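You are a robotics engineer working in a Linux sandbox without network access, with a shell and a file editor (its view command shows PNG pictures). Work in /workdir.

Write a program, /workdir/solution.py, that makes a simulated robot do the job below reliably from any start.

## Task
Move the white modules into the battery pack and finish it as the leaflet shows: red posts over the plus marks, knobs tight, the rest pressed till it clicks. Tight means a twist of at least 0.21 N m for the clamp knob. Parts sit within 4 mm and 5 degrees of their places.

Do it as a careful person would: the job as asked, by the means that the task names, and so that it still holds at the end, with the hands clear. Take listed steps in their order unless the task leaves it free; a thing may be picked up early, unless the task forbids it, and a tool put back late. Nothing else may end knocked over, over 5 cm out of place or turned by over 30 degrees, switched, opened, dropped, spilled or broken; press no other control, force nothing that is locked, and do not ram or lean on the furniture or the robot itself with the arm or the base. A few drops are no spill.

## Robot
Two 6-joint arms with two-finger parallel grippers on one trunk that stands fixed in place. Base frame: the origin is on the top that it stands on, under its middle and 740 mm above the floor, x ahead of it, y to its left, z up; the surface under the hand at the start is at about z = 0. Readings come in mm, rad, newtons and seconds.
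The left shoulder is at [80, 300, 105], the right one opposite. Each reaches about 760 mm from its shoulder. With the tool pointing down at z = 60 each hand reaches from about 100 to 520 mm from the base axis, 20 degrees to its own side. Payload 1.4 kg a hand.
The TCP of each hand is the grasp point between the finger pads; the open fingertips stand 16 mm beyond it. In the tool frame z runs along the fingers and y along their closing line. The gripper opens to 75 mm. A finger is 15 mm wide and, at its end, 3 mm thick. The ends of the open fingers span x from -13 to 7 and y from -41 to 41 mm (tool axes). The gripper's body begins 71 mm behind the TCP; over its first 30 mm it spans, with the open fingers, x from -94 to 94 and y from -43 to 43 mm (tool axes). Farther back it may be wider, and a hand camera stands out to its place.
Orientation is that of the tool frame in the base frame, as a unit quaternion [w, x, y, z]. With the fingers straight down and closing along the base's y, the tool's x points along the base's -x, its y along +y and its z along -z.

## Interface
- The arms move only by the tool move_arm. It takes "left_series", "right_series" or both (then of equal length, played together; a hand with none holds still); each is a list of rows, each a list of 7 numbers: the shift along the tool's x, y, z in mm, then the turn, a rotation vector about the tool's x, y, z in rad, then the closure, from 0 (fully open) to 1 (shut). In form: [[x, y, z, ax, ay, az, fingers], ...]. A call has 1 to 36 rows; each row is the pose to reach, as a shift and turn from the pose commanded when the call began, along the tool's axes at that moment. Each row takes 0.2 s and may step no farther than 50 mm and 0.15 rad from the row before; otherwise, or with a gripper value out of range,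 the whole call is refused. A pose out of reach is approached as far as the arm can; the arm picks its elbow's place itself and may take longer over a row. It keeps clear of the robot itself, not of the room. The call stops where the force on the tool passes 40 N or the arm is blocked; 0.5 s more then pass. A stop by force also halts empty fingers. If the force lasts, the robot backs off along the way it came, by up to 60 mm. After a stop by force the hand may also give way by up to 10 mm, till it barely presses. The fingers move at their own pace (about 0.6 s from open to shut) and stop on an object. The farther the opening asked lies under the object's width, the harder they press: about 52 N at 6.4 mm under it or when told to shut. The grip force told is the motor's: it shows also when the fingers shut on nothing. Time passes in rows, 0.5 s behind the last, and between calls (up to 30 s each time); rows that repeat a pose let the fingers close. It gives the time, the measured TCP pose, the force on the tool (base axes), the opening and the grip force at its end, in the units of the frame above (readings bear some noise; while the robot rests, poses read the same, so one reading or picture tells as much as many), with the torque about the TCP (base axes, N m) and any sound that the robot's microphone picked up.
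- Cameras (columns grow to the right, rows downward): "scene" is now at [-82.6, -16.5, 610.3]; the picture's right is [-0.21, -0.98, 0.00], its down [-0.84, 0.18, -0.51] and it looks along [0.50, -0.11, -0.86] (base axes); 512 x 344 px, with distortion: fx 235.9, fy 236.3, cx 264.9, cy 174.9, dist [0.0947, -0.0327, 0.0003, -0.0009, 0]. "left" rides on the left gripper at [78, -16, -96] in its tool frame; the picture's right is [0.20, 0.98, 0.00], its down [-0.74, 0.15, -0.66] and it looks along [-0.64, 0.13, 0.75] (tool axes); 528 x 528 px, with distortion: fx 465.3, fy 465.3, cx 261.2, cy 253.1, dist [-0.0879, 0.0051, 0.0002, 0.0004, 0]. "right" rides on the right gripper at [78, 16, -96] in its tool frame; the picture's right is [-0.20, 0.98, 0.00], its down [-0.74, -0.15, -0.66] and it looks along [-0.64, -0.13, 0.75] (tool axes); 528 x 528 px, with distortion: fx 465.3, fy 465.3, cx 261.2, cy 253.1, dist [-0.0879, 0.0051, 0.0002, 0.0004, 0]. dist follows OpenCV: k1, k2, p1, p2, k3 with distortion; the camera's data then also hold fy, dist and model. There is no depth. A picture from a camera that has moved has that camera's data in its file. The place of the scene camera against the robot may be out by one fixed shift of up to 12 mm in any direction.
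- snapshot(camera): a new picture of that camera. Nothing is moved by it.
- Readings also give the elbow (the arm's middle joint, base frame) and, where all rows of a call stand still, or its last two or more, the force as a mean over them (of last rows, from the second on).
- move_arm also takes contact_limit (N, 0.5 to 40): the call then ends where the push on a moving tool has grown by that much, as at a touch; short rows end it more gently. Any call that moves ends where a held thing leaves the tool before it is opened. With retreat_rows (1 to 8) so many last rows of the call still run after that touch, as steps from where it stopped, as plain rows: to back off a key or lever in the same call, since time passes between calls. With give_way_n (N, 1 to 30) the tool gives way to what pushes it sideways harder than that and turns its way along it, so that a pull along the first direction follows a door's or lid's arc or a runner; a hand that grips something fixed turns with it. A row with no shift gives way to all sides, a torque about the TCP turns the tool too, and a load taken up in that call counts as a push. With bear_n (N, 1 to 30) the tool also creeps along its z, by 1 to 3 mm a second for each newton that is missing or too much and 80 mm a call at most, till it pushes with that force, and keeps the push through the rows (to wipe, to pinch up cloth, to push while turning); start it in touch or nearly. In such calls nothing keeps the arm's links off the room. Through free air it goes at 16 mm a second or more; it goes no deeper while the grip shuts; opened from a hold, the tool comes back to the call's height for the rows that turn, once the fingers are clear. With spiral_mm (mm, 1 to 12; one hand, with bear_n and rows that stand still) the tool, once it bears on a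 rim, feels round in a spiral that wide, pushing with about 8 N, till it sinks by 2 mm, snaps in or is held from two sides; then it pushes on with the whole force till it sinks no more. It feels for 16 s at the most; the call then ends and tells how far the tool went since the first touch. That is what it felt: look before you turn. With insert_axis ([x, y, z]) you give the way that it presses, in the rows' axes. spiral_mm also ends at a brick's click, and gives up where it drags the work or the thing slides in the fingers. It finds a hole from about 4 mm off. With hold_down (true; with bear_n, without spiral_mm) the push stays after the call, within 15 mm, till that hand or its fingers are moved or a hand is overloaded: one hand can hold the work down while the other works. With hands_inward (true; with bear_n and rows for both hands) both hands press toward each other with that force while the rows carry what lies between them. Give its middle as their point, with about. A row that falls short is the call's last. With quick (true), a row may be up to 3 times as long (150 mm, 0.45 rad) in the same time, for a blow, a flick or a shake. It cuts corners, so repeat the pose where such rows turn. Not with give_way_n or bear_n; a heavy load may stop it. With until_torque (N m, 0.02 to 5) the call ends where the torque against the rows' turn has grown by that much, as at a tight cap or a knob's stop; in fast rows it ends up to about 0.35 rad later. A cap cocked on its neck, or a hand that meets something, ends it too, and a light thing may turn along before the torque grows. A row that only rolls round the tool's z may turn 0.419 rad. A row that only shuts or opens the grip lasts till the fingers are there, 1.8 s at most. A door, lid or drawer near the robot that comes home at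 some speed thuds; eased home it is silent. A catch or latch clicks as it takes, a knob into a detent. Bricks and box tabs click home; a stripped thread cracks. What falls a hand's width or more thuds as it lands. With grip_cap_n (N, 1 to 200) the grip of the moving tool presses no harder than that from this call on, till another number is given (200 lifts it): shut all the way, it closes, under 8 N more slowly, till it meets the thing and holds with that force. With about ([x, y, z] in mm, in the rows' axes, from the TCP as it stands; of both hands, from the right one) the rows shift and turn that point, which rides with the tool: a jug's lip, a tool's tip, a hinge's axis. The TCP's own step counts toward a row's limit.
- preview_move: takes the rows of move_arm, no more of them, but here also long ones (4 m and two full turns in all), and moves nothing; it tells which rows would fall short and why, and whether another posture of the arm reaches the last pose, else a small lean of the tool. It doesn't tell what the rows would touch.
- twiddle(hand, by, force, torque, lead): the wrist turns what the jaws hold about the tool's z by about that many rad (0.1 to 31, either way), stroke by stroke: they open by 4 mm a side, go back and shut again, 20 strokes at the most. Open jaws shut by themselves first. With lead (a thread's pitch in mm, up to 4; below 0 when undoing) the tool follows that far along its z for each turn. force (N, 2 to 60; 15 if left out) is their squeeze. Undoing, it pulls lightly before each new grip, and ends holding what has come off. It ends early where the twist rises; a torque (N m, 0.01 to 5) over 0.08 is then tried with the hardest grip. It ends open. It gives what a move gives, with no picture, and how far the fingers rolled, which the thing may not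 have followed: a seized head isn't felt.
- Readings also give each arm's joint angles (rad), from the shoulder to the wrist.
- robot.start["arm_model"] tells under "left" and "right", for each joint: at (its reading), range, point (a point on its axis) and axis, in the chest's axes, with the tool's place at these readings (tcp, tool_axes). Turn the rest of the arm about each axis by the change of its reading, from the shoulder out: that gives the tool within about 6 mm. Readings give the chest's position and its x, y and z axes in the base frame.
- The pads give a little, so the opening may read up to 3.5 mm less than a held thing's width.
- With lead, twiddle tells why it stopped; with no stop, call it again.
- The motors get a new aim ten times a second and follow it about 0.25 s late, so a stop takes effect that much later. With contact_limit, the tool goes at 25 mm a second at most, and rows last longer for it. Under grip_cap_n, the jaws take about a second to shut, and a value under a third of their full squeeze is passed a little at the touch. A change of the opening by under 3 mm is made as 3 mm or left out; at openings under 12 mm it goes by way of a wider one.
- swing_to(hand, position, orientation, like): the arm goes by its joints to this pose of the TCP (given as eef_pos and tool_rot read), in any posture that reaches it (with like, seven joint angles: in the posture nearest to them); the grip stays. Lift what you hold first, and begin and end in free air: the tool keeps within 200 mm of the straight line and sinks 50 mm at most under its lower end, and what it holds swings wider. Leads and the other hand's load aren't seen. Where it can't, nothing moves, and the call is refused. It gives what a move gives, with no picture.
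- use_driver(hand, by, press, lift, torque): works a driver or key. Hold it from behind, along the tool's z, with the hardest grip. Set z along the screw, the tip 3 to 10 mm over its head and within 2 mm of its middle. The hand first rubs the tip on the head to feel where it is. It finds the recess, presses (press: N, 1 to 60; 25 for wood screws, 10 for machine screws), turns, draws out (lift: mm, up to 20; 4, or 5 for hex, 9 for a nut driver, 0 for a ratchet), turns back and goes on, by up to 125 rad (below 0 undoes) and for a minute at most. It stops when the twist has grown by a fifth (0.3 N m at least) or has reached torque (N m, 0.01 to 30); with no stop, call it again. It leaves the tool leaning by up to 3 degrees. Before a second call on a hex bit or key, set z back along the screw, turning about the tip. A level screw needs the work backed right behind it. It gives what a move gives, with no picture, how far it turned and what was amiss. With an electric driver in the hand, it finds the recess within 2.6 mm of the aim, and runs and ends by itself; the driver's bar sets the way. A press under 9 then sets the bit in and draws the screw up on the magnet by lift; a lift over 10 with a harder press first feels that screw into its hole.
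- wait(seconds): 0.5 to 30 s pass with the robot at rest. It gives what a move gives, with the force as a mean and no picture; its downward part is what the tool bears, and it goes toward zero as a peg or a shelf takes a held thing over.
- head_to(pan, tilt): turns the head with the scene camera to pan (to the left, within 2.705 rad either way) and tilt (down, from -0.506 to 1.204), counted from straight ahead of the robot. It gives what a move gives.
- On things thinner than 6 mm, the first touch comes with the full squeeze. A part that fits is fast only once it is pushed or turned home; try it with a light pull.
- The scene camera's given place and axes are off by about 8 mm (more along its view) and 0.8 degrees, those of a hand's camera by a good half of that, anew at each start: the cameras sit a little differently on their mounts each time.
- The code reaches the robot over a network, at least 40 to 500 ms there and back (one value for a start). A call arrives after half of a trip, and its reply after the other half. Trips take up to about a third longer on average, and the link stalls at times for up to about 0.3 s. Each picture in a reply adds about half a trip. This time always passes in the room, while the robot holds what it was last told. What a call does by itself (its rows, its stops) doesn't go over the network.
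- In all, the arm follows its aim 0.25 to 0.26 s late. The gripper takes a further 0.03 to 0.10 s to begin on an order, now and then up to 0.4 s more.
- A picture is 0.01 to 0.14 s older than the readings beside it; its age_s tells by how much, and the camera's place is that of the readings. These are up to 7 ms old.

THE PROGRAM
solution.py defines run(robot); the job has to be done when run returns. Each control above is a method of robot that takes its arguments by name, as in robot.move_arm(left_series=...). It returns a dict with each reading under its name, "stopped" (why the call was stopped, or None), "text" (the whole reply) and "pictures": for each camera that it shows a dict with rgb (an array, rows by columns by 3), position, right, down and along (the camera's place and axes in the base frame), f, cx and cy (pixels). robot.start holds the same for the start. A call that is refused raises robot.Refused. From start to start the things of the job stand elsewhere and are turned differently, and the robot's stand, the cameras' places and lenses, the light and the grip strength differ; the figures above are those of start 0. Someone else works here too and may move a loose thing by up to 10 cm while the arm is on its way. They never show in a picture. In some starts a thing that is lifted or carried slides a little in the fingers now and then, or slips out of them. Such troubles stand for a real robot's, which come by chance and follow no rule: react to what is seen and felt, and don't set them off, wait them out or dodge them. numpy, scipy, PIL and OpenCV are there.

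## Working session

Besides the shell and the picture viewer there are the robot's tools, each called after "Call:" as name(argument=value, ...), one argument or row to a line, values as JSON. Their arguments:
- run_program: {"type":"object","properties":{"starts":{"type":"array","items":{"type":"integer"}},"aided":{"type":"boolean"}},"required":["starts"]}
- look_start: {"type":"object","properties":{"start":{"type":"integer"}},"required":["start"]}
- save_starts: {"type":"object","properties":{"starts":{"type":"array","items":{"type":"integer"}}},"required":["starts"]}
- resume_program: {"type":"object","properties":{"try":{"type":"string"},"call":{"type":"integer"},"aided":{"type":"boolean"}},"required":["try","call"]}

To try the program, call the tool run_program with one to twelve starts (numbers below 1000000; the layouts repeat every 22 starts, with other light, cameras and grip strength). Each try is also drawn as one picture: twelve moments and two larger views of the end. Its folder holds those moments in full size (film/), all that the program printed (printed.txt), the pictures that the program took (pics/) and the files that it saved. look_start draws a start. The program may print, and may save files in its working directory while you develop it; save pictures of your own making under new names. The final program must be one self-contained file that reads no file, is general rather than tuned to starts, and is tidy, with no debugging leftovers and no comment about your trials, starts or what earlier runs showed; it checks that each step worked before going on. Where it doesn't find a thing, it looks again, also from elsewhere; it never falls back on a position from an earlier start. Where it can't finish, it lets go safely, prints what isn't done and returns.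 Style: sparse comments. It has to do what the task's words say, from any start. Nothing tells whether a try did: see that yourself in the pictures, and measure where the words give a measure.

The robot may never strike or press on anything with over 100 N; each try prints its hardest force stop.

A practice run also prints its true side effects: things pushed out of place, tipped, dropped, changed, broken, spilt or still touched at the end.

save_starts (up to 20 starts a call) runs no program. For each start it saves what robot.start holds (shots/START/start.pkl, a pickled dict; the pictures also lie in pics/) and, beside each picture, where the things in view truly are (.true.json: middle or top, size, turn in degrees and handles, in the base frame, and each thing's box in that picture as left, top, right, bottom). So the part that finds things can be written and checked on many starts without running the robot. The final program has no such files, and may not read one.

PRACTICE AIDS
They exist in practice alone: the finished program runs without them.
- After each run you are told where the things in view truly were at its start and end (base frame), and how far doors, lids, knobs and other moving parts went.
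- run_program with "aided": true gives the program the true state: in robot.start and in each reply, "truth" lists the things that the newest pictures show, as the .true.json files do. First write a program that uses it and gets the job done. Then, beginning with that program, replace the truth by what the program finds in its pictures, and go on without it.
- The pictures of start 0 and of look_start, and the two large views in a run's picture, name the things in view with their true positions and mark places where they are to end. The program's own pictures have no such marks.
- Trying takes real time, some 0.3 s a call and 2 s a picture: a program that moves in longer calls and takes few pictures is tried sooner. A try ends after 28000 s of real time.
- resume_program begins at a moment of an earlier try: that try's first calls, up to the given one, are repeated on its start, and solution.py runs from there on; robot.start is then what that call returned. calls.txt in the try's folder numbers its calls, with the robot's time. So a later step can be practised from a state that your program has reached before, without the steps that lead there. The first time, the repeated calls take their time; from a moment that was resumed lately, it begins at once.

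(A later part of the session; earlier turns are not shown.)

```bash
cd /workdir && cat src/d_view.py src/e_world.py
```

```text
# Pictures, and the edges that a shape shows in them.

TABLE_RGB = np.array([94.0, 125.0, 155.0])


def lookup(img, uv):
    uv = np.asarray(uv, np.float32)
    grid = uv.reshape(-1, 2)
    pad = -len(grid) % 256
    grid = np.vstack([grid, np.zeros((pad + 256 * (not len(grid)), 2), np.float32)]).reshape(-1, 256, 2)
    out = cv2.remap(img, grid, None, cv2.INTER_LINEAR, borderMode=cv2.BORDER_REPLICATE)
    return out.reshape(-1, *img.shape[2:])[:uv.size // 2].reshape(*uv.shape[:-1], *img.shape[2:])


def table_colour(rgb):
    """The median colour of the blue top and the share of the picture that it fills."""
    c = rgb[::4, ::4].reshape(-1, 3).astype(float) + 10
    u, v = np.log(c[:, 0] / c[:, 1]), np.log(c[:, 2] / c[:, 1])
    blue = (v - u > 0.3) & (u > -0.75) & (u < -0.08) & (v > 0.05) & (c[:, 1] > 55)
    return (np.median(c[blue], axis=0) - 10, blue.mean()) if blue.sum() > 50 else (TABLE_RGB, 0.0)


class View:
    def __init__(self, picture, table=None):
        rgb = np.ascontiguousarray(picture["rgb"], np.uint8)
        self.h, self.w = rgb.shape[:2]
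        self.f = np.array([picture["f"], picture.get("fy", picture["f"])], float)
        self.c = np.array([picture["cx"], picture["cy"]], float)
        self.K = np.array([[self.f[0], 0, self.c[0]], [0, self.f[1], self.c[1]], [0, 0, 1]])
        dist = np.asarray(picture.get("dist", np.zeros(5)), float)
        mx, my = cv2.initUndistortRectifyMap(self.K, dist, None, self.K, (self.w, self.h), cv2.CV_32FC1)
        self.valid = ((mx > 1) & (my > 1) & (mx < self.w - 2) & (my < self.h - 2)).astype(np.float32)
        self.valid[[0, 1, -2, -1]] = self.valid[:, [0, 1, -2, -1]] = 0
        gain = (TABLE_RGB / (table_colour(rgb)[0] if table is None else table)).astype(np.float32)
        self.rgb = cv2.remap(rgb.astype(np.float32), mx, my, cv2.INTER_CUBIC, borderMode=cv2.BORDER_REPLICATE) * gain
        c = np.maximum(cv2.GaussianBlur(self.rgb, (0, 0), 0.6), 0) + 10
        u, v = np.log(c[..., 0] / c[..., 1]), np.log(c[..., 2] / c[..., 1])
        burnt = cv2.remap(rgb.min(2), mx, my, cv2.INTER_LINEAR) > 235
        self.glare = 0.7 * (cv2.remap(rgb[..., :2].min(2), mx, my, cv2.INTER_LINEAR) > 225).astype(np.float32)
        self.hue, self.sat = np.degrees(np.arctan2(v, u)), np.where(burnt, 0, np.hypot(u, v))
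        self.light = np.log(c.mean(2) / (TABLE_RGB.mean() + 10))
        axes = np.column_stack([picture["right"], picture["down"], picture["along"]])
        left, _, right = np.linalg.svd(axes)
        self.told = pose(picture["position"], left @ right)
        self.maps = {}

    def like(self, colour):
        """How well each pixel fits a colour, from 0 to 1."""
        colour = COLOUR_NAMES[colour] if not isinstance(colour, str) else colour
        if colour not in self.maps:
            hue, spread, s0, s1, l0, l1 = COLOURS[colour]
            s1 = s1 + 0.5 * np.clip(0.7 - np.exp(self.light), 0, 0.25) * (colour == "dark")
            off = np.maximum(np.abs((self.hue - hue + 180) % 360 - 180) - spread, 0) / 7
            pale = np.maximum(np.maximum(s0 - self.sat, self.sat - s1), 0) / (0.035 + 0.15 * s0)
            dim = np.maximum(np.maximum(math.log(l0 + 0.01) - self.light, self.light - math.log(l1)), 0) / 0.18
            self.maps[colour] = np.exp(-0.5 * (off ** 2 + pale ** 2 + dim ** 2)).astype(np.float32)
        return self.maps[colour]

    def likes(self, colours, uv):
        out = np.ones(uv.shape[:-1], np.float32)
        for c in np.unique(colours):
            if c != ANY:
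                out[colours == c] = lookup(np.maximum(self.like(c), self.glare) if c in METALS else self.like(c), uv[colours == c])
        return out

    def project(self, P):
        return P[..., :2] / np.maximum(P[..., 2:], 1.0) * self.f + self.c

    def rays(self, uv):
        uv = np.asarray(uv, float)
        return np.concatenate([(uv - self.c) / self.f, np.ones(uv.shape[:-1] + (1,))], -1)

    def on_level(self, camera, uv, z):
        d = self.rays(uv) @ camera[:3, :3].T
        return camera[:3, 3] + d * ((z - camera[2, 3]) / np.minimum(d[..., 2:], -0.02))


def cast(rays, camera, scene):
    """Inverse depth, colour and index of what rays (camera's frame) hit in scene, a list of (shape, pose)."""
    near = np.maximum(-(rays @ camera[2, :3]) / max(camera[2, 3], 1.0), 0)
    colour = np.where(near > 1 / 1100, TABLE, ANY)
    which = np.full(len(rays), -1)
    lengths = np.linalg.norm(rays, axis=1)
    for k, (shape, T) in enumerate(scene):
        M = inv(T) @ camera
        to = (shape.middle - M[:3, 3]) @ M[:3, :3]
        gap = to @ to - shape.radius ** 2
        rows = np.flatnonzero(rays @ to > math.sqrt(gap) * lengths) if gap > 0 else np.arange(len(rays))
        if len(rows):
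            w, solid = shape.cast(M[:3, 3], rays[rows] @ M[:3, :3].T)
            hit = w > near[rows]
            rows = rows[hit]
            near[rows], colour[rows], which[rows] = w[hit], shape.colours[solid[hit]], k
    return near, colour, which


class Edges:
    """Points on the edges that scene[index] shows, with their normals in the picture and the colours beside them."""

    def __init__(self, view, camera, scene, index, step=4.0, most=700, border=0):
        shape, T = scene[index]
        M = inv(camera) @ T
        front = shape.planes[:, :3] @ inv(M)[:3, 3] > shape.planes[:, 3]
        a, b, f1, f2, crease = shape.edges.T
        P = apply(M, shape.corners)
        ids = np.flatnonzero(((front[f1] != front[f2]) | (front[f1] & (crease > 0))) & (np.maximum(P[a, 2], P[b, 2]) > 30))
        A, B = P[a[ids]], P[b[ids]]
        za, zb = np.maximum(A[:, 2], 30), np.maximum(B[:, 2], 30)
        t0, t1 = (za - A[:, 2]) / (zb - A[:, 2] + 1e-9), 1 - (zb - B[:, 2]) / (za - B[:, 2] + 1e-9)
        count = np.linalg.norm(view.project(A + t1[:, None] * (B - A)) - view.project(A + t0[:, None] * (B - A)), axis=1) / step
        count = np.where(count > 0.35, np.clip(np.round(count), 1, 400), 0).astype(int)
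        k = np.repeat(np.arange(len(ids)), count)
        s = (np.arange(count.sum()) - (np.cumsum(count) - count)[k] + 0.5) / count[k]
        edge, t = ids[k], t0[k] + (t1 - t0)[k] * s * za[k] / (s * za[k] + (1 - s) * zb[k])
        along = P[b[edge]] - P[a[edge]]
        Q = P[a[edge]] + t[:, None] * along
        uv = view.project(Q)
        d = view.project(Q + 1e-3 * along) - uv
        normal = np.column_stack([-d[:, 1], d[:, 0]]) / (np.linalg.norm(d, axis=1, keepdims=True) + 1e-12)
        keep = (Q[:, 2] > 30) & (uv.min(1) > -border) & (uv[:, 0] < view.w + border) & (uv[:, 1] < view.h + border)
        keep = np.flatnonzero(keep if border else keep & (lookup(view.valid, uv) > 0.99))
        edge, t, Q, uv, normal = edge[keep], t[keep], Q[keep], uv[keep], normal[keep]

        reach = np.array([0, -0.7, 0.7, -2.2, 2.2])[:, None, None]
        near, colour, which = (v.reshape(5, -1) for v in cast(view.rays(uv + reach * normal).reshape(-1, 3), camera, scene))
        own = 1 / Q[:, 2]
        kink = np.abs(near[1] + near[2] - 2 * own) * view.f[0] / (0.7 * own)
        keep = (near[0] < 1 / (Q[:, 2] - 0.3)) & ((which[1] == index) | (which[2] == index))
        keep &= (near[3:].max(0) < 1 / (Q[:, 2] - 4)) | np.all((which[3:] == index) | (near[3:] < own), axis=0)
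        keep &= (colour[1] != colour[2]) | (kink > 0.5)
        keep &= (colour[3] != colour[4]) | (colour[1] == colour[2])
        keep &= (colour[1] == colour[3]) & (colour[2] == colour[4])
        keep = np.flatnonzero(keep)
        self.thinned = max(1.0, len(keep) / most)
        keep = keep[(np.arange(min(most, len(keep))) * self.thinned).astype(int)]
        self.edge, self.t, self.uv, self.normal = edge[keep], t[keep], uv[keep], normal[keep]
        self.points = apply(inv(M), Q[keep])
        self.left, self.right = colour[3, keep], colour[4, keep]
        self.telling = self.left != self.right
        self.length = step * self.thinned

    def __len__(self):
        return len(self.t)

    def search(self, view, reach, keep=3):
        """The likeliest places of each edge along its normal, and how well they fit."""
        s = np.arange(-reach - 3, reach + 3.1, 0.5)
        line = self.uv[:, None] + s[None, :, None] * self.normal[:, None]
        aside = 1.2 * self.normal[:, None, ::-1] * (1, -1)
        rgb = (lookup(view.rgb, line) + lookup(view.rgb, line + aside) + lookup(view.rgb, line - aside)) / 3
        grad = np.linalg.norm(rgb[:, 7:-1 - 2] + rgb[:, 6:-2 - 2] - rgb[:, 4:-4 - 2] - rgb[:, 3:-5 - 2], axis=2) / 3
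        line, s = line[:, 5:-5], s[6:-6]
        level = rgb[:, 6:-6].mean(2)
        before, here, after = grad[:, :-2], grad[:, 1:-1], grad[:, 2:]
        line = line[:, 1:-1]
        off = 2.5 * self.normal[:, None]
        score = (view.likes(self.left, line - off) + 0.02) * (view.likes(self.right, line + off) + 0.02)
        rising = np.sign(rgb[:, 8:-4].sum(2) - rgb[:, 4:-8].sum(2))
        score[rising * (SHADE[self.right] - SHADE[self.left])[:, None] == -2] = 0
        floor = (2.5 + 0.04 * level) ** 2
        score = score * here ** 2 / (here ** 2 + floor * np.where(self.telling, 4, 1)[:, None])
        score *= (here >= before) & (here > after) & (lookup(view.valid, line) > 0.99)
        place = s + 0.25 * np.clip((after - before) / np.maximum(2 * here - before - after, 1e-6), -1, 1)
        best = np.argsort(-score, axis=1)[:, :keep]
        self.found, self.score = np.take_along_axis(place, best, 1), np.take_along_axis(score, best, 1)
        self.score[~self.telling] *= 0.5
        return self

    def errors(self, view, M, sigma):
        """The points in the camera's frame at pose M, how far each lies off its found edge, and its weight."""
        Q = apply(M, self.points)
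        r = self.found - np.sum((view.project(Q) - self.uv) * self.normal, axis=1)[:, None]
        w = self.score * np.exp(-0.5 * (r / sigma) ** 2)
        total = w.sum(1)
        return Q, (w * r).sum(1) / (total + 1e-9), total / (total + 0.15)

    def jacobian(self, view, Q, about=0.0):
        """Derivatives of the errors by a shift and a turn of the points, in the camera's frame."""
        g = self.normal * view.f / Q[:, 2:]
        g = np.column_stack([g, -np.sum(g * Q[:, :2], axis=1) / Q[:, 2]])
        return np.hstack([g, np.cross(Q - about, g)])

    def agreement(self, view, uv, gap=2.5):
        """How well the colours beside the edges fit if these stand at uv (edges by guesses by 2), for each guess."""
        k = self.telling
        off = gap * self.normal[k][:, None]
        fit = view.likes(self.left[k], uv[k] - off) * view.likes(self.right[k], uv[k] + off)
        swapped = view.likes(self.left[k], uv[k] + off) * view.likes(self.right[k], uv[k] - off)
        inside = lookup(view.valid, uv[k])
        return ((fit - 0.7 * swapped * fit) * inside).sum(0) / (0.5 * inside.sum(0) + 0.5 * k.sum() + 1e-6)


# What is believed about the arms' errors, the cameras and the things: one Kalman filter.

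TOLD_MOUNT = {"left": pose((78.3, -16.15, -95.4), rot((-0.5997, -0.4876, 1.3035))),
              "right": pose((78.1, 16.2, -97.9), rot((-0.5147, -0.6328, 1.6893)))}
OFFSET, FLEX, PLAY, BASE, SLACK, MOUNT = (slice(6 * k, 6 * k + 6) for k in range(6))
ARM_MEAN = np.concatenate([np.zeros(6), np.array([0, 0.04, -0.04, 0.42, 0.55, 0]) * DEG,
                           np.array([-0.18, -0.05, 0, -0.07, -0.13, -0.09]) * DEG, spread((0, 0, -1.3), (0, -1, 0)), np.zeros(12)])
ARM_SD = np.concatenate([np.array([0.7, 0.7, 0.7, 2.4, 1.6, 3.2]) * DEG, np.array([0, 0.05, 0.06, 0.15, 0.15, 0]) * DEG,
                         np.full(6, 0.06 * DEG), spread((9, 4, 2.5), (0.4, 0.5, 0)), spread(0.35, 0.09), spread(3.5, 0.3)])
ON_TABLE = spread((60, 60, 0.15), (0.1, 0.1, 15))
LYING = spread((60, 60, 0.8), (2.5, 2.5, 15))


class Thing:
    def __init__(self, kind, T, at):
        self.kind, self.shape, self.T, self.at = kind, kind.shape, T, at
        self.hand, self.width = None, 0.0
        self.loose, self.setbacks = kind.mass > 0, 0

    def __repr__(self):
        return self.kind.name


class Posture:
    """An arm as it is read: its joints, the way each moved last, the finger gap and the force that it exerts."""

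    def __init__(self, hand):
        self.hand, self.q, self.way, self.gap, self.push = hand, np.zeros(6), np.zeros(6), 75.0, np.zeros(6)
        self.held = None
        self.seen_at = None

    def weight(self, frames):
        torque = own_weight(frames)
        if self.held:
            centre = apply(frames[-1] @ self.held.T, self.held.shape.middle)
            torque = torque + torque_of(frames, centre, np.array([0, 0, -9.81 * self.held.kind.mass]))
        return torque


class World:
    def __init__(self):
        self.arms = {hand: Posture(hand) for hand in HANDS}
        self.at = {"left": slice(0, 36), "right": slice(36, 72), "scene": slice(72, 78)}
        self.x = np.concatenate([ARM_MEAN, ARM_MEAN, np.zeros(6)])
        self.x[self.at["right"]][MOUNT][2] = 2.5
        self.P = np.diag(np.concatenate([ARM_SD, ARM_SD, spread(10, 0.7)]) ** 2)
        self.head, self.things, self.spare = None, [], []
        self.rng = np.random.default_rng(0)

    def all(self, kind):
        return [thing for thing in self.things if thing.kind is kind]

    def add(self, kind, T, sd, like=None):
        if not self.spare:
            self.spare.append(slice(len(self.P), len(self.P) + 6))
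            self.P = np.pad(self.P, (0, 6))
        thing = Thing(kind, T, self.spare.pop())
        self.things.append(thing)
        self.define(thing, T, sd, like)
        return thing

    def remove(self, thing):
        self.things.remove(thing)
        self.spare.append(thing.at)

    def define(self, thing, T, sd, like=None):
        """Sets a thing's pose anew; like, a pose and its derivatives, is what it stands or hangs on."""
        thing.T = T
        J = np.zeros((6, len(self.P)))
        if like is not None:
            J[:, :like[1].shape[1]] = lever(T[:3, 3] - like[0][:3, 3]) @ like[1]
        JP = J @ self.P
        self.P[thing.at], self.P[:, thing.at] = JP, JP.T
        self.P[thing.at, thing.at] = JP @ J.T + np.diag(sd ** 2)

    def loosen(self, at, sd, arm=np.zeros(3)):
        self.P[at, at] += lever(arm) @ np.diag(sd ** 2) @ lever(arm).T

    def attach(self, thing, hand, grasp):
        """Hands a thing over to the fingers, which centre it and square it up as they shut."""
        (T, JT), (W, JW) = self.tool(hand, True), self.place(thing)
        kept = np.array([1, 0, 1, 0, 1, 0])
        off = kept * difference(inv(T) @ W @ grasp.T, np.eye(4))
        J = kept[:, None] * (both_turned(T).T @ (lever(T[:3, 3] - W[:3, 3]) @ JW - JT))
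        thing.hand, thing.width, thing.setbacks, self.arms[hand].held = hand, grasp.width, 0, thing
        self.define(thing, nudged(np.eye(4), off) @ inv(grasp.T), np.zeros(6), (np.eye(4), J))
        self.loosen(thing.at, spread((0.6, 0.4, 0.6), (0.7, 1.5, 0.7)), thing.T[:3, 3])

    def detach(self, thing, T, sd, like):
        self.arms[thing.hand].held, thing.hand = None, None
        self.define(thing, T, sd, like)

    def arm_pose(self, hand, q, way, derivatives=False):
        x, arm = self.x[self.at[hand]], self.arms[hand]
        weight = arm.weight(chain(hand, q)) - arm.push
        frames = chain(hand, q + x[OFFSET] + x[FLEX] * weight + x[PLAY] * way)
        foot = pose(arm_foot(hand))
        base = nudged(foot, x[BASE]) @ inv(foot)
        T = nudged(base @ frames[-1], x[SLACK])
        if not derivatives:
            return T
        J, joints = np.zeros((6, len(self.P))), both_turned(base) @ jacobian(frames)
        J[:, self.at[hand]][:, :30] = np.hstack([joints, joints * weight, joints * way, lever(T[:3, 3] - foot[:3, 3]), np.eye(6)])
        return T, J

    def tool(self, hand, derivatives=False):
        return self.arm_pose(hand, self.arms[hand].q, self.arms[hand].way, derivatives)

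    def joints_for(self, hand, T, way=np.zeros(6), near=None):
        """The readings at which the tool truly stands at T."""
        q = ik(hand, T)[0] if near is None else near
        for _ in range(3 if near is None else 2):
            q = ik(hand, T @ inv(self.arm_pose(hand, q, way)) @ fk(hand, q))[0]
        return q

    def riding(self, hand, local, at):
        T, J = self.tool(hand, True)
        J = lever(T[:3, :3] @ local[:3, 3]) @ J
        J[:, at] += both_turned(T)
        return T @ local, J

    def mount(self, hand):
        return nudged(TOLD_MOUNT[hand], self.x[self.at[hand]][MOUNT])

    def camera(self, eye):
        if eye in HANDS:
            return self.riding(eye, self.mount(eye), slice(self.at[eye].stop - 6, self.at[eye].stop))
        J = np.zeros((6, len(self.P)))
        J[:, self.at[eye]] = np.eye(6)
        return nudged(self.head, self.x[self.at[eye]]), J

    def place(self, thing):
        if thing.hand:
            return self.riding(thing.hand, thing.T, thing.at)
        J = np.zeros((6, len(self.P)))
        J[:, thing.at] = np.eye(6)
        return thing.T, J

    def where(self, thing):
        return self.tool(thing.hand) @ thing.T if thing.hand else thing.T

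    def robot_parts(self, eye=None):
        parts = [(TRUNK, np.eye(4))]
        for hand, arm in self.arms.items():
            parts.append((gripper_shape(round(arm.gap, 1)), self.tool(hand)))
            if hand != eye:
                parts += list(zip(LINKS, chain(hand, arm.q + self.x[self.at[hand]][OFFSET])))
        return parts

    def scene(self, eye):
        return [(thing.shape, self.where(thing)) for thing in self.things] + self.robot_parts(eye)

    def aim(self, eye, view):
        """Takes in where a camera stood for a picture."""
        if eye in HANDS:
            arm = self.arms[eye]
            arm.q = ik(eye, view.told @ inv(TOLD_MOUNT[eye]))[0]
            moved = 9.0 if arm.seen_at is None else np.abs(arm.q - arm.seen_at).max()
            keep, arm.seen_at = math.exp(-moved / 0.5 - 0.1 * (moved > 0.002)), arm.q
            at = slice(self.at[eye].start + SLACK.start, self.at[eye].start + SLACK.stop)
            self.x[at] *= keep
            self.P[at] *= keep
            self.P[:, at] *= keep
            self.loosen(at, ARM_SD[SLACK] * math.sqrt(1 - keep ** 2))
        else:
            if self.head is not None:
                self.loosen(self.at[eye], spread(8, 0.7) * angle_between(self.head, view.told))
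            self.head = view.told

    def state(self):
        return self.x.copy(), [thing.T for thing in self.things]

    def set_state(self, state, change=None):
        self.x = state[0].copy() if change is None else state[0] + change[:len(self.x)]
        for thing, T in zip(self.things, state[1]):
            thing.T = T if change is None else nudged(T, change[thing.at])

    def relative(self, eye, thing):
        """The pose of a thing (None: the eye's own gripper) in a camera's frame, and its derivatives."""
        C, JC = self.camera(eye)
        T, JT = self.place(thing) if thing else self.tool(eye, True)
        return C, inv(C) @ T, both_turned(C).T @ (JT - lever(T[:3, 3] - C[:3, 3]) @ JC)

    def sweep(self, view, edges, M, S):
        """The best change of pose M, of covariance S, by the colours beside the edges."""
        Q = apply(M, edges.points)
        values, vectors = np.linalg.eigh(S)
        L = vectors * np.sqrt(np.maximum(values, 0))
        moves = L[:3].T + np.cross(L[3:].T, (Q - M[:3, 3])[:, None])
        B = (moves[..., :2] - moves[..., 2:] * (Q[:, :2] / Q[:, 2:])[:, None]) * view.f / Q[:, None, 2:]
        values, vectors = np.linalg.eigh(np.einsum("nji,nki->jk", B, B) / len(B))
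        pixels = np.sqrt(np.maximum(values, 1e-9))
        if pixels.max() < 1.8 or edges.telling.sum() < 6:
            return np.zeros(6), min(pixels.max(), 6.0)
        B = np.einsum("nji,jk->nik", B, vectors).astype(np.float32)
        guesses = self.rng.normal(size=(int(np.clip(20 * np.prod(np.maximum(1, pixels / 2.5)), 150, 5000)), 6)) * 1.3
        guesses[0] = 0
        size = np.clip(0.12 * np.ptp(edges.uv, axis=0).min(), 1.5, 4.5)
        for gap, jitter in ((size, 3.0), (min(size, 3.0), 1.5), (min(size, 2.5), 0.0)):
            uv = edges.uv[:, None].astype(np.float32) + (B @ guesses.T.astype(np.float32)).transpose(0, 2, 1)
            best = guesses[np.argsort(0.004 * np.sum(guesses ** 2, axis=1) - edges.agreement(view, uv, gap))[:20]]
            guesses = np.vstack([best, np.repeat(best, 15, 0) + self.rng.normal(size=(300, 6)) * np.minimum(jitter / pixels, 0.5)])
        return L @ vectors @ best[0], 2.5

    def fit(self, eye, view, thing, near=None, least=0.45, gate=30.0):
        """Fits a thing's edges in a picture and takes the result in; gives the share that fit, None if too little shows."""
        start, change = self.state(), np.zeros(len(self.P))
        index = self.things.index(thing) if thing else len(self.things) + 1 + (eye == "right") * (1 + len(LINKS))
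        floor = np.diag((spread(0.12, 0.08) if eye in HANDS else spread(1.5, 0.8)) ** 2)
        C, M, H = self.relative(eye, thing)
        S = H @ self.P @ H.T + floor
        edges = Edges(view, C, self.scene(eye), index, step=5 if eye in HANDS else 2.5, most=220)
        if len(edges) < 8:
            return None
        searched = S
        if near is not None:
            N = both_turned(C).T @ np.diag(near ** -2.0) @ both_turned(C)
            searched = np.linalg.inv(np.linalg.inv(S) + N)
        offset, doubt = self.sweep(view, edges, M, searched)
        for sigma in (doubt, 1.2, 0.7) if doubt > 1.5 else (1.3, 0.7):
            pull = np.linalg.solve(S, offset)
            change = self.P @ H.T @ pull
            self.set_state(start, change)
            C, M, H = self.relative(eye, thing)
            S, base = H @ self.P @ H.T + floor, H @ change
            edges = Edges(view, C, self.scene(eye), index, step=3.5 if eye in HANDS else 2, most=500)
            if len(edges) < 8:
                self.set_state(start)
                return None
            edges.search(view, math.ceil(2 * sigma + 1.5))
            offset = base + floor @ pull
            for wide in (1.5, 1, 1):
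                moved = nudged(M, offset - base)
                Q, r, w = edges.errors(view, moved, wide * sigma)
                if thing is None:
                    w = w * (edges.points[:, 2] > -42) * edges.telling
                J = edges.jacobian(view, Q, moved[:3, 3])
                weighted = J.T * w * min(1, edges.length / 25) / (0.3 + 0.3 * sigma) ** 2
                A = weighted @ J
                offset = S @ np.linalg.solve(np.eye(6) + A @ S, A @ offset + weighted @ r)
        pull = np.linalg.solve(S, offset)
        counted = np.where(edges.telling, 1.0, 0.3) * (True if thing else edges.points[:, 2] > -42)
        share = float(counted @ w / (counted.sum() + 2))
        self.last_fit = dict(edges=edges, w=w, M=moved, surprise=float(pull @ offset), share=share)
        if share < least or pull @ offset > gate:
            self.set_state(start)
            return min(share, 0.99 * least)
        PH = self.P @ H.T
        self.set_state(start, PH @ pull)
        self.P -= PH @ np.linalg.solve(np.eye(6) + A @ S, A) @ PH.T
        self.P = (self.P + self.P.T) / 2
        return share
```

```bash
cd /workdir && cat src/f_find.py src/g_arm.py
```

```text
# Finding things in a picture by their colours.

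def rests_period(kind, rest):
    return kind.period if abs(rest[2, 2]) > 0.9 else 2 * math.pi


class Finder:
    def __init__(self, world, ground, eye, view):
        self.ground, self.eye, self.view = ground, eye, view
        self.lifts = {FRAME: (14, 0) if world.all(REST) else (14,), SPACER: (6, 0)}
        self.cell = 1 if eye == "scene" else 3
        columns, rows = np.meshgrid(np.arange(0, view.w, self.cell), np.arange(0, view.h, self.cell))
        self.uv = np.stack([columns, rows], -1).astype(np.float32)
        self.rays = view.rays(self.uv).reshape(-1, 3)
        self.camera = world.camera(eye)[0]
        self.near = np.zeros(columns.shape, np.float32)
        self.known = np.full(columns.shape, -1)
        self.cover(world.scene(eye))

    def cover(self, scene):
        near, colour, which = (v.reshape(self.near.shape) for v in cast(self.rays, self.camera, scene))
        hit = (which >= 0) & (near > self.near)
        self.near[hit], self.known[hit] = near[hit], colour[hit]

    def seeds(self, kind, most):
        """Middles of the patches of a kind's colour that nothing known accounts for."""
        view, level = self.view, apply(kind.rests[0], kind.anchor)[2]
        ground = view.on_level(self.camera, self.uv, level)
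        depth = (ground - self.camera[:3, 3]) @ self.camera[:3, 2]
        usable = self.ground.holds(ground) & (depth < (1200 if self.eye == "scene" else 620))
        taken = cv2.dilate((self.known >= 0).astype(np.uint8), np.ones((3, 3), np.uint8)) > 0
        like = (view.like(kind.colour) * view.valid)[::self.cell, ::self.cell] * usable * ~taken
        patch = min(kind.shape.radius * 0.35, 40) if kind not in (CHASSIS, MODULE) else 12
        size = patch * view.f[0] / np.median(depth[usable]) / self.cell if usable.any() else 1
        around = cv2.GaussianBlur(view.like(kind.colour)[::self.cell, ::self.cell].copy(), (0, 0), 3 * max(size, 1))
        like = cv2.GaussianBlur(like, (0, 0), max(size, 1)) - around * (kind.shape.radius < 60)
        reach = 2 * int(max(size, 1.5)) + 1
        rows, columns = np.nonzero((like >= cv2.dilate(like, np.ones((reach, reach), np.uint8))) & (like > 0.1))
        order = np.argsort(-like[rows, columns])[:most]
        return ground[rows[order], columns[order]]

    def match(self, kind, poses, slide):
        """The best of these poses, each shifted in the picture by up to slide (mm): its score and the pose."""
        view, camera, shape = self.view, self.camera, kind.shape
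        into = inv(camera)
        middle = apply(into @ poses[0], shape.middle)
        corners = np.vstack([apply(into @ T, shape.hull) for T in poses])
        if corners[:, 2].min() < 40:
            return -1.0, poses[0]
        uv = view.project(corners)
        step = max(shape.radius * view.f[0] / middle[2] / (30 if shape.radius > 100 else 17), 0.7)
        pad = int(slide * view.f[0] / middle[2] / step) + 1
        low, count = uv.min(0) - (3 + pad) * step, np.minimum(np.ptp(uv, axis=0) / step, 150).astype(int) + 7 + 2 * pad
        grid = low + step * np.stack(np.meshgrid(np.arange(count[0]), np.arange(count[1])), -1)
        hidden = lookup(self.near, grid / self.cell)
        shown = lookup(view.valid, grid) * (hidden < 1 / (middle[2] + 0.2 * shape.radius))
        table = lookup(view.like("table"), grid)
        inside = {c: shown * ((lookup(view.like(c), grid) if c != ANY else 0.7 - 0.7 * table) * 1.3 - 0.3 - 0.7 * table)
                  for c in np.unique(shape.colours)}
        main = np.bincount(shape.colours, [np.prod(np.sort(np.ptp(s.corners, axis=0))[1:]) for s in shape.solids]).argmax()
        around = shown * (hidden == 0) * (table - (lookup(view.like(main), grid) if main != ANY else 0))
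        inner = grid[pad:-pad, pad:-pad]
        rays, best = view.rays(inner).reshape(-1, 3), (-1.0, poses[0])
        for T in poses:
            M = inv(T) @ camera
            near, solid = (v.reshape(inner.shape[:2]) for v in shape.cast(M[:3, 3], rays @ M[:3, :3].T))
            body = near > 0
            ring = (cv2.dilate(body.astype(np.uint8), np.ones((5, 5), np.uint8)) > 0) & ~body
            total, weights = 0.0, 1e-6
            for evidence, mask in [(around, ring)] + [(inside[c], body & (shape.colours[solid] == c)) for c in inside]:
                if mask.any():
                    weight = math.sqrt(mask.sum())
                    total = total + cv2.matchTemplate(evidence.astype(np.float32), mask.astype(np.float32), cv2.TM_CCORR) / weight
                    weights += weight
            if body.any() and total.max() / weights > best[0]:
                shift = (np.array(np.unravel_index(total.argmax(), total.shape))[::-1] - pad) * step
                centre = apply(T, shape.middle)
                there = view.on_level(camera, view.project(apply(into, centre)) + shift, centre[2])
                best = (float(total.max() / weights), shifted(T, there - centre))
        return best

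    def guess(self, kind, seed, rest):
        period = rests_period(kind, rest)
        stride = min(0.3, 14 / kind.shape.radius)
        yaws = np.linspace(0, period, math.ceil(period / stride), endpoint=False)
        anchor = apply(rest, kind.anchor)
        poses = [flat(*seed[:2], yaw) @ pose((-anchor[0], -anchor[1], 0)) @ rest for yaw in yaws]
        score, T = self.match(kind, poses, 20 if kind in (CHASSIS, MODULE) else 0.7 * kind.shape.radius)
        if score > 0.1:
            centre = pose(apply(T, kind.shape.middle) * (1, 1, 0))
            turns = np.linspace(-1, 1, 7) * min(stride, period / 2) if period > 0.1 else [0]
            score, T = self.match(kind, [centre @ flat(0, 0, a) @ inv(centre) @ T for a in turns], 0.12 * kind.shape.radius)
        return score, T

    def leaflet(self):
        """The leaflet's pose by its lower edge: paper behind it, table before it and beside its ends."""
        def strip(x0, x1, y0, y1):
            return np.array([(x, y, 0) for x in np.linspace(x0, x1, 9) for y in (y0, y1)])

        view, into = self.view, inv(self.camera)
        taken = cv2.dilate((self.known >= 0).astype(np.float32), np.ones((3, 3), np.uint8))
        paper, table = view.like("paper") * view.valid * (1 - taken), np.maximum(view.like("table") * view.valid, 0.7 * taken)
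        parts = ((paper, strip(-200, 200, 5, 14)), (table, strip(-200, 200, -14, -7)), (table, strip(224, 250, -4, 12)),
                 (table, strip(-250, -224, -4, 12)), (paper, strip(170, 200, 5, 14)), (paper, strip(-200, -170, 5, 14)),
                 (1 - table, strip(-190, 190, 50, 110)))
        places = np.stack(np.meshgrid(np.arange(330, 740, 4), np.arange(-520, 521, 8), 0), -1).reshape(-1, 1, 3)
        best = (0.0, None)
        for yaw in np.arange(-0.5, 0.51, 0.04) - math.pi / 2:
            score, left = np.ones(len(places)), np.arange(len(places))
            for evidence, points in parts:
                uv = view.project(apply(into, places[left] + points @ rz(yaw).T))
                score[left] *= 0.15 + 0.85 * lookup(evidence, uv).mean(1)
                left = left[score[left] > max(best[0], 0.02)]
            if len(left):
                k = left[score[left].argmax()]
                best = (float(score[k]), flat(*places[k, 0, :2], yaw))
        return best

    def guesses(self, kind, least):
        if kind is LEAFLET:
            found = [self.leaflet()] if self.eye == "scene" else []
        else:
            rests = [shifted(rest, (0, 0, lift)) for rest in kind.rests for lift in self.lifts.get(kind, (0,))]
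            found = [self.guess(kind, seed, rest) for seed in self.seeds(kind, 6 + kind.count) for rest in rests]
        return [guess for guess in found if guess[0] > least]


class Ground:
    """Where the table has been seen, in cells of 10 mm."""

    def __init__(self):
        self.points = np.stack(np.meshgrid(np.arange(-150, 851, 10.0), np.arange(-950, 951, 10.0), 0.0), -1)[:, :, 0]
        self.table = np.zeros(self.points.shape[:2], bool)
        self.bare, self.outline = self.table.copy(), self.table.astype(np.uint8)

    def under(self, scene):
        mask = np.zeros(self.table.shape, np.uint8)
        for shape, T in scene:
            for solid in shape.solids if shape in (TRUNK, TRUNK_BERTH) else [shape]:
                cells = (apply(T, solid.corners) - self.points[0, 0])[:, :2] / 10
                cv2.fillConvexPoly(mask, cv2.convexHull(np.round(cells).astype(np.int32)), 1)
        return mask

    def note(self, view, camera, scene):
        Q = apply(inv(camera), self.points)
        bare = (Q[..., 2] > 50) & (Q[..., 2] < 1200) & (lookup(view.like("table") * view.valid, view.project(Q)) > 0.6)
        self.bare |= bare
        self.table |= bare | (cv2.dilate(self.under(scene), np.ones((3, 3), np.uint8)) > 0)
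        cells = cv2.findNonZero(cv2.morphologyEx(self.table.astype(np.uint8), cv2.MORPH_OPEN, np.ones((5, 5), np.uint8)))
        if cells is not None:
            cv2.fillConvexPoly(self.outline, cv2.convexHull(cells), 1)

    def holds(self, P):
        return lookup(cv2.erode(self.outline, np.ones((3, 3), np.uint8)), (P - self.points[0, 0])[..., :2] / 10) > 0

    def near(self, point, reach):
        return np.exp(-np.sum((self.points - point)[..., :2] ** 2, axis=-1) / reach ** 2)

    def room(self, obstacles):
        free = cv2.morphologyEx(self.table.astype(np.uint8), cv2.MORPH_CLOSE, np.ones((2, 2), np.uint8)) & ~self.under(obstacles)
        return 10 * cv2.distanceTransform(free, cv2.DIST_L2, 5)

    def unexplained(self, scene):
        """For each cell, how much table about it has neither been seen bare nor lies by something known."""
        known = cv2.dilate(self.under(scene), np.ones((3, 3), np.uint8))
        open_cells = cv2.erode(self.outline, np.ones((5, 5), np.uint8)) & ~known & ~self.bare
        return cv2.GaussianBlur(open_cells.astype(np.float32), (0, 0), 3)


FITS = 0.38
LARGE = (CHASSIS, FRAME, MODULE, FULL_RACK)
SEARCH_ORDER = ((CHASSIS,), (FRAME, MODULE, FULL_RACK), (LEAFLET,), (LINK, PLUG, MONITOR, KNOB), (STAND,), (SPACER, RED_CAP, BLACK_CAP))


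class Eyes:
    def __init__(self, robot, world):
        self.robot, self.world, self.ground = robot, world, Ground()
        self.tables, self.leads = {eye: [] for eye in world.at}, []
        self.last_seen = {}

    def view_of(self, eye, picture):
        colour, share = table_colour(picture["rgb"])
        if share > 0.12:
            self.tables[eye].append(colour)
        view = View(picture, np.median(self.tables[eye], axis=0) if self.tables[eye] else colour)
        self.world.aim(eye, view)
        return view

    def take(self, eye):
        return self.view_of(eye, self.robot.snapshot(camera=eye)["pictures"][eye])

    def lose(self, thing):
        self.world.remove(thing)
        self.last_seen[thing.kind] = thing.T[:3, 3]
        self.ground.bare &= self.ground.near(thing.T[:3, 3], 170) < 0.37

    def lacks(self, kind):
        if kind in (FULL_RACK, SPACER) and bool(self.world.all(RACK)) != (kind is SPACER):
            return False
        return len(self.world.all(kind)) < kind.count

    def missing(self):
        return [kind for group in SEARCH_ORDER for kind in group if self.lacks(kind)]

    def shown(self, eye, view, thing):
        """The share of a thing that should show in a picture, and how much of that shows bare table instead."""
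        camera, T = self.world.camera(eye)[0], self.world.where(thing)
        Q = apply(inv(camera) @ T, thing.shape.hull)
        uv = view.project(Q)
        if Q[:, 2].max() < 30 or np.any(uv.max(0) < 0) or np.any(uv.min(0) > (view.w, view.h)):
            return 0.0, 0.0
        low, high = np.maximum(uv.min(0), -300), np.minimum(uv.max(0), 830)
        uv = np.stack(np.meshgrid(*np.linspace(low, high, 22).T), -1).reshape(-1, 2)
        uv = uv[cast(view.rays(uv), camera, [(thing.shape, T)])[2] == 0]
        if not len(uv):
            return 0.0, 0.0
        free = (cast(view.rays(uv), camera, self.world.scene(eye))[2] == self.world.things.index(thing)) * lookup(view.valid, uv)
        return float(free.mean()), float(free @ lookup(view.like("table"), uv) / (free.sum() + 1))

    def in_range(self, eye, things, farthest):
        camera, order = self.world.camera(eye)[0], []
        for thing in things:
            x, y, z = apply(inv(camera) @ self.world.where(thing), thing.shape.middle)
            if z < farthest + thing.shape.radius and max(abs(x), abs(y)) < (1.15 if eye == "scene" else 0.6) * z + 1.3 * thing.shape.radius:
                order.append(thing)
        return sorted(order, key=lambda t: KINDS.index(t.kind))

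    def track(self, eye, view, things, farthest=520):
        """Fits the things that are in range; gives those that fit."""
        return [t for t in self.in_range(eye, things, farthest) if (self.world.fit(eye, view, t, least=FITS) or 0) >= FITS]

    def look(self, eye, view=None):
        """Takes in a picture: known things are fitted, those that have gone are dropped, missing ones are sought."""
        view, world = view or self.take(eye), self.world
        farthest = 520 if eye in HANDS else 1100
        known = [t for t in world.things if t.kind is not LEAFLET and not t.hand]
        fitted = self.track(eye, view, known, farthest)
        for thing in self.in_range(eye, known, farthest):
            if thing not in fitted and thing.loose:
                share, bare = self.shown(eye, view, thing)
                if share > 0.5 and bare > 0.55:
                    self.lose(thing)
        self.ground.note(view, world.camera(eye)[0], [(t.shape, t.T) for t in world.things if not t.hand])
        return fitted + self.discover(eye, view)

    def discover(self, eye, view):
        finder, found = Finder(self.world, self.ground, eye, view) if self.missing() else None, []
        for group in SEARCH_ORDER:
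            guesses = [(*guess, kind) for kind in group if self.lacks(kind) for guess in finder.guesses(kind, 0.15)]
            for score, T, kind in sorted(guesses, key=lambda guess: -guess[0]):
                if self.lacks(kind) and (kind is LEAFLET or self.is_vacant(kind, T)):
                    plain = score > 0.25 if eye in HANDS or kind is LEAFLET else score > 0.42 and kind in LARGE
                    new = self.confirm(eye, view, kind, T) if plain else []
                    if new:
                        finder.cover([(thing.shape, thing.T) for thing in new])
                    elif kind is not LEAFLET:
                        self.leads.append((kind, T, score))
                    found += new
        return found

    def is_vacant(self, kind, T):
        others = [(t.shape, t.T) for t in self.world.things if not t.hand and t.kind is not LEAFLET] + [(TRUNK, np.eye(4))]
        centre = apply(T, kind.shape.middle)[None]
        return all(gap_between(kind.shape, T, shape, at, 1) > -4.5 and shape.distance(apply(inv(at), centre), 1) > 0
                   for shape, at in others)

    def confirm(self, eye, view, kind, T):
        """Adds a thing where its edges bear the guess out, with what belongs to it."""
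        world = self.world
        thing = world.add(kind, T, LYING if kind in (MONITOR, PLUG) else ON_TABLE)
        if kind is LEAFLET:
            return [thing]
        least, shows = 0.5 if eye in HANDS else 0.35, self.shown(eye, view, thing)[0] > (0.4 if kind in LARGE else 0.6)
        if not shows or (world.fit(eye, view, thing, spread(3, 3), least) or 0) < least:
            world.remove(thing)
            return []
        like, tight = world.place(thing), spread((1, 1, 0.1), (0.2, 0.2, 0.7))
        if kind is FULL_RACK:
            spacers = [world.add(SPACER, thing.T @ slot, tight, like) for slot in SLOTS]
            rack = world.add(RACK, thing.T, tight, world.place(thing))
            world.remove(thing)
            return spacers + [rack]
        if kind is FRAME and not world.all(REST):
            return [thing, world.add(REST, shifted(thing.T, (0, 0, -14)), 3 * tight, like)]
        return [thing]


# Driving an arm: its joints are soft and stick, so each is led by what it is expected to trail.

STIFFNESS = np.array([80.0, 80.0, 80.0, 10.0, 10.0, 10.0])
LEAD = np.array([0.0, 0.0, 0.0, 0.6, 0.6, 0.5])
AIM_NOISE = spread(0.55, 0.115)
FULL_GAP = 75.0


class Trouble(Exception):
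    pass


class NoWay(Trouble):
    pass


class Lag:
    """Learns how far each joint rests short of its command, by its load and the way it moved last."""

    def __init__(self):
        self.x = np.zeros((6, 6))
        self.x[:, 2] = np.array([0.45, 0.9, 1.1, 1.35, 1.05, 0.75]) * DEG
        self.x[1:3, 3] = 0.02 * DEG
        sd = np.column_stack([np.full(6, 0.25), 3 / STIFFNESS, [0.15, 0.35, 0.35, 0.35, 0.3, 0.25], 3 / STIFFNESS,
                              np.full(6, 0.1), np.full(6, 0.08)]) * DEG
        self.local = sd[:, 4:]
        self.P = np.array([np.diag(row ** 2) for row in sd])
        self.at = np.zeros(6)

    @staticmethod
    def terms(weight, way):
        return np.column_stack([np.ones(6), weight, way, way * np.abs(weight), np.ones(6), way])

    def expected(self, weight, way):
        return np.sum(self.x * self.terms(weight, way), axis=1)

    def learn(self, q, weight, way, lag, noise):
        keep, self.at = math.exp(-np.abs(q - self.at).max() / 0.6 - 0.02), q
        fade = np.array([1, 1, 1, 1, keep, keep])
        self.x *= fade
        self.P *= np.outer(fade, fade)
        self.P[:, [4, 5], [4, 5]] += self.local ** 2 * (1 - keep ** 2)
        for j in np.flatnonzero(way):
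            h = self.terms(weight, way)[j]
            gain, miss = self.P[j] @ h, lag[j] - h @ self.x[j]
            variance = h @ gain + noise[j]
            variance *= max(1.0, abs(miss) / (2 * math.sqrt(variance)))
            self.x[j] += gain * miss / variance
            self.P[j] -= np.outer(gain, gain) / variance


def eased(count):
    t = np.arange(1, count + 1) / count
    return t * t * (3 - 2 * t)


def ways_along(path):
    """The way in which each joint is to be led in each row of a path, and how far it goes after its last turn."""
    way, extreme, turn, ways = np.zeros(6), path[0], path[0], []
    for q in list(path[2:]) + [path[-1]]:
        moved = q - extreme
        turning = (np.abs(moved) > 0.06 * DEG) & (np.sign(moved) != way)
        way, turn = np.where(turning, np.sign(moved), way), np.where(turning, extreme, turn)
        extreme = np.where(moved * way > 0, q, extreme)
        ways.append(way)
    return np.array(ways), np.where(turn == path[0], np.inf, np.abs(extreme - turn))


class Arm:
    def __init__(self, robot, world, hand):
        self.robot, self.world, self.hand = robot, world, hand
        self.posture, self.lag = world.arms[hand], Lag()
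        self.closure, self.push, self.push_at = 0.0, 0.0, np.zeros(3)
        self.sounds, self.other, self.adrift = [], None, False
        self.read(robot.start)
        self.command = self.reading

    def read(self, reply):
        self.reading = pose(reply[self.hand + "_eef_pos"], from_quat(reply[self.hand + "_tool_rot"]))
        self.posture.q = ik(self.hand, self.reading)[0]
        self.posture.gap = float(reply[self.hand + "_finger_gap"])
        self.torque = np.array(reply[self.hand + "_torque"], float)

    def call(self, name, **arguments):
        reply = getattr(self.robot, name)(**arguments)
        self.read(reply)
        self.other.read(reply)
        if reply.get("heard"):
            self.sounds.append(str(reply["heard"]))
        return reply

    def heard(self, *words):
        return any(word in sound for sound in self.sounds for word in words)

    @property
    def tool(self):
        return self.world.tool(self.hand)

    def anchor(self):
        """Makes the commanded pose a known one, after a call that has left it unknown."""
        self.push, self.posture.push = 0.0, np.zeros(6)
        T = fk(self.hand, self.led(self.posture.q, np.zeros(6), 0.0)[0])
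        self.command, self.adrift = T, False
        try:
            self.call("swing_to", hand=self.hand, position=T[:3, 3].tolist(), orientation=to_quat(T[:3, :3]),
                      like=joints_as_read(self.hand, self.posture.q))
        except self.robot.Refused:
            self.adrift = True

    def led(self, q, way, push):
        """The command under which the joints rest at q, pushing down with that force."""
        frames = chain(self.hand, q)
        own, weight = own_weight(frames), self.posture.weight(frames)
        exerted = torque_of(frames, apply(frames[-1], self.push_at), np.array([0, 0, -push]))
        return q + self.lag.expected(weight, way) + (exerted + own - weight) / STIFFNESS, weight, exerted

    def send(self, commands, **limits):
        """Gives True where one of the limits has ended the move."""
        poses = [self.command]
        for target in commands:
            target = np.clip(target, Q_LOW + (0.01, 0.01, 0.4, 0.01, 0.01, 0.01), Q_HIGH - 0.01)
            T = fk(self.hand, target)
            parts = int(max(np.linalg.norm(T[:3, 3] - poses[-1][:3, 3]) / 46, angle_between(T, poses[-1]) / 0.135)) + 1
            poses += [blend(poses[-1], T, k / parts) for k in range(1, parts + 1)]
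        for first in range(1, len(poses), 36):
            steps = [inv(self.command) @ T for T in poses[first:first + 36]]
            rows = [[*D[:3, 3].tolist(), *rotvec(D[:3, :3]).tolist(), self.closure] for D in steps]
            reply = self.call("move_arm", **{self.hand + "_series": rows}, **limits)
            self.command = poses[first:first + 36][-1]
            short = any("out of reach" in key for key in reply)
            if reply["stopped"] or short:
                self.anchor()
            if reply["stopped"] and limits:
                return True
            if reply["stopped"]:
                raise Trouble(f"the {self.hand} arm was stopped: {reply['stopped']}")
        return False

    def follow(self, path, push=0.0, touching=False, **limits):
        """Takes the joints through a path of readings, while the downward push goes over to that force."""
        count = max(len(path), math.ceil(abs(push - self.push) / 4))
        path = np.array([self.posture.q] + list(path) + [path[-1]] * (count - len(path) + 2))
        pushes = self.push + (push - self.push) * np.minimum(np.arange(1, len(path)) / count, 1)
        ways, run = ways_along(path)
        commands = [self.led(q, way, force)[0] + LEAD * step
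                    for q, way, force, step in zip(path[1:], ways, pushes, np.diff(path, axis=0))]
        resting, weight, exerted = self.led(path[-1], np.zeros(6), push)
        touching = touching or push or self.push
        self.push, self.posture.push = push, exerted
        if self.send(commands + ([] if push else [resting]), **limits):
            return True
        self.posture.way = np.where(ways[-1] != 0, ways[-1], self.posture.way)
        if not touching:
            LAGS.append((self.hand, self.posture.held and (self.posture.held.kind.name, apply(self.posture.held.T, self.posture.held.shape.middle)), path[-1], self.posture.q, ways[-1], run, self.led(path[-1], ways[-1], 0)[0], len(path))) #dbg
            inverse = np.linalg.pinv(jacobian(chain(self.hand, path[-1])))
            lag = self.lag.expected(weight, ways[-1]) + path[-1] - self.posture.q
            self.lag.learn(path[-1], weight, ways[-1] * (run > 0.5 * DEG), lag, inverse ** 2 @ AIM_NOISE ** 2 + (0.05 * DEG) ** 2)
        return False

    def joints_for(self, T):
        return self.world.joints_for(self.hand, T, self.posture.way)

    def line(self, A, B, step=20.0):
        count = math.ceil(1.5 * max(np.linalg.norm(B[:3, 3] - A[:3, 3]) / step, angle_between(A, B) / 0.08))
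        return [self.joints_for(blend(A, B, s)) for s in eased(max(count, 3))]

    def move(self, T, step=20.0, **how):
        return self.follow(self.line(self.tool, T, step), **how)

    def miss(self, T, points):
        """How far points that ride with the tool are from their places at pose T; height counts for less."""
        return float(np.linalg.norm((apply(self.tool, points) - apply(T, points)) * (1, 1, 0.5), axis=1).max())

    def settle(self, T, points, within, tries=5):
        for attempt in range(tries):
            if self.miss(T, points) < within * (1 + 0.15 * attempt):
                break
            self.move(T, 10)
        return self.miss(T, points)

    def relax(self):
        self.follow([self.posture.q], touching=True)

    def holds(self, width):
        return self.closure == 1 and abs(self.posture.gap - width + 1) < 4

    def grip(self, gap):
        self.closure = float(np.clip(1 - gap / FULL_GAP, 0, 1))
        reply = self.call("move_arm", **{self.hand + "_series": [[0.0] * 6 + [self.closure]]})
        if reply["stopped"]:
            self.anchor()
```

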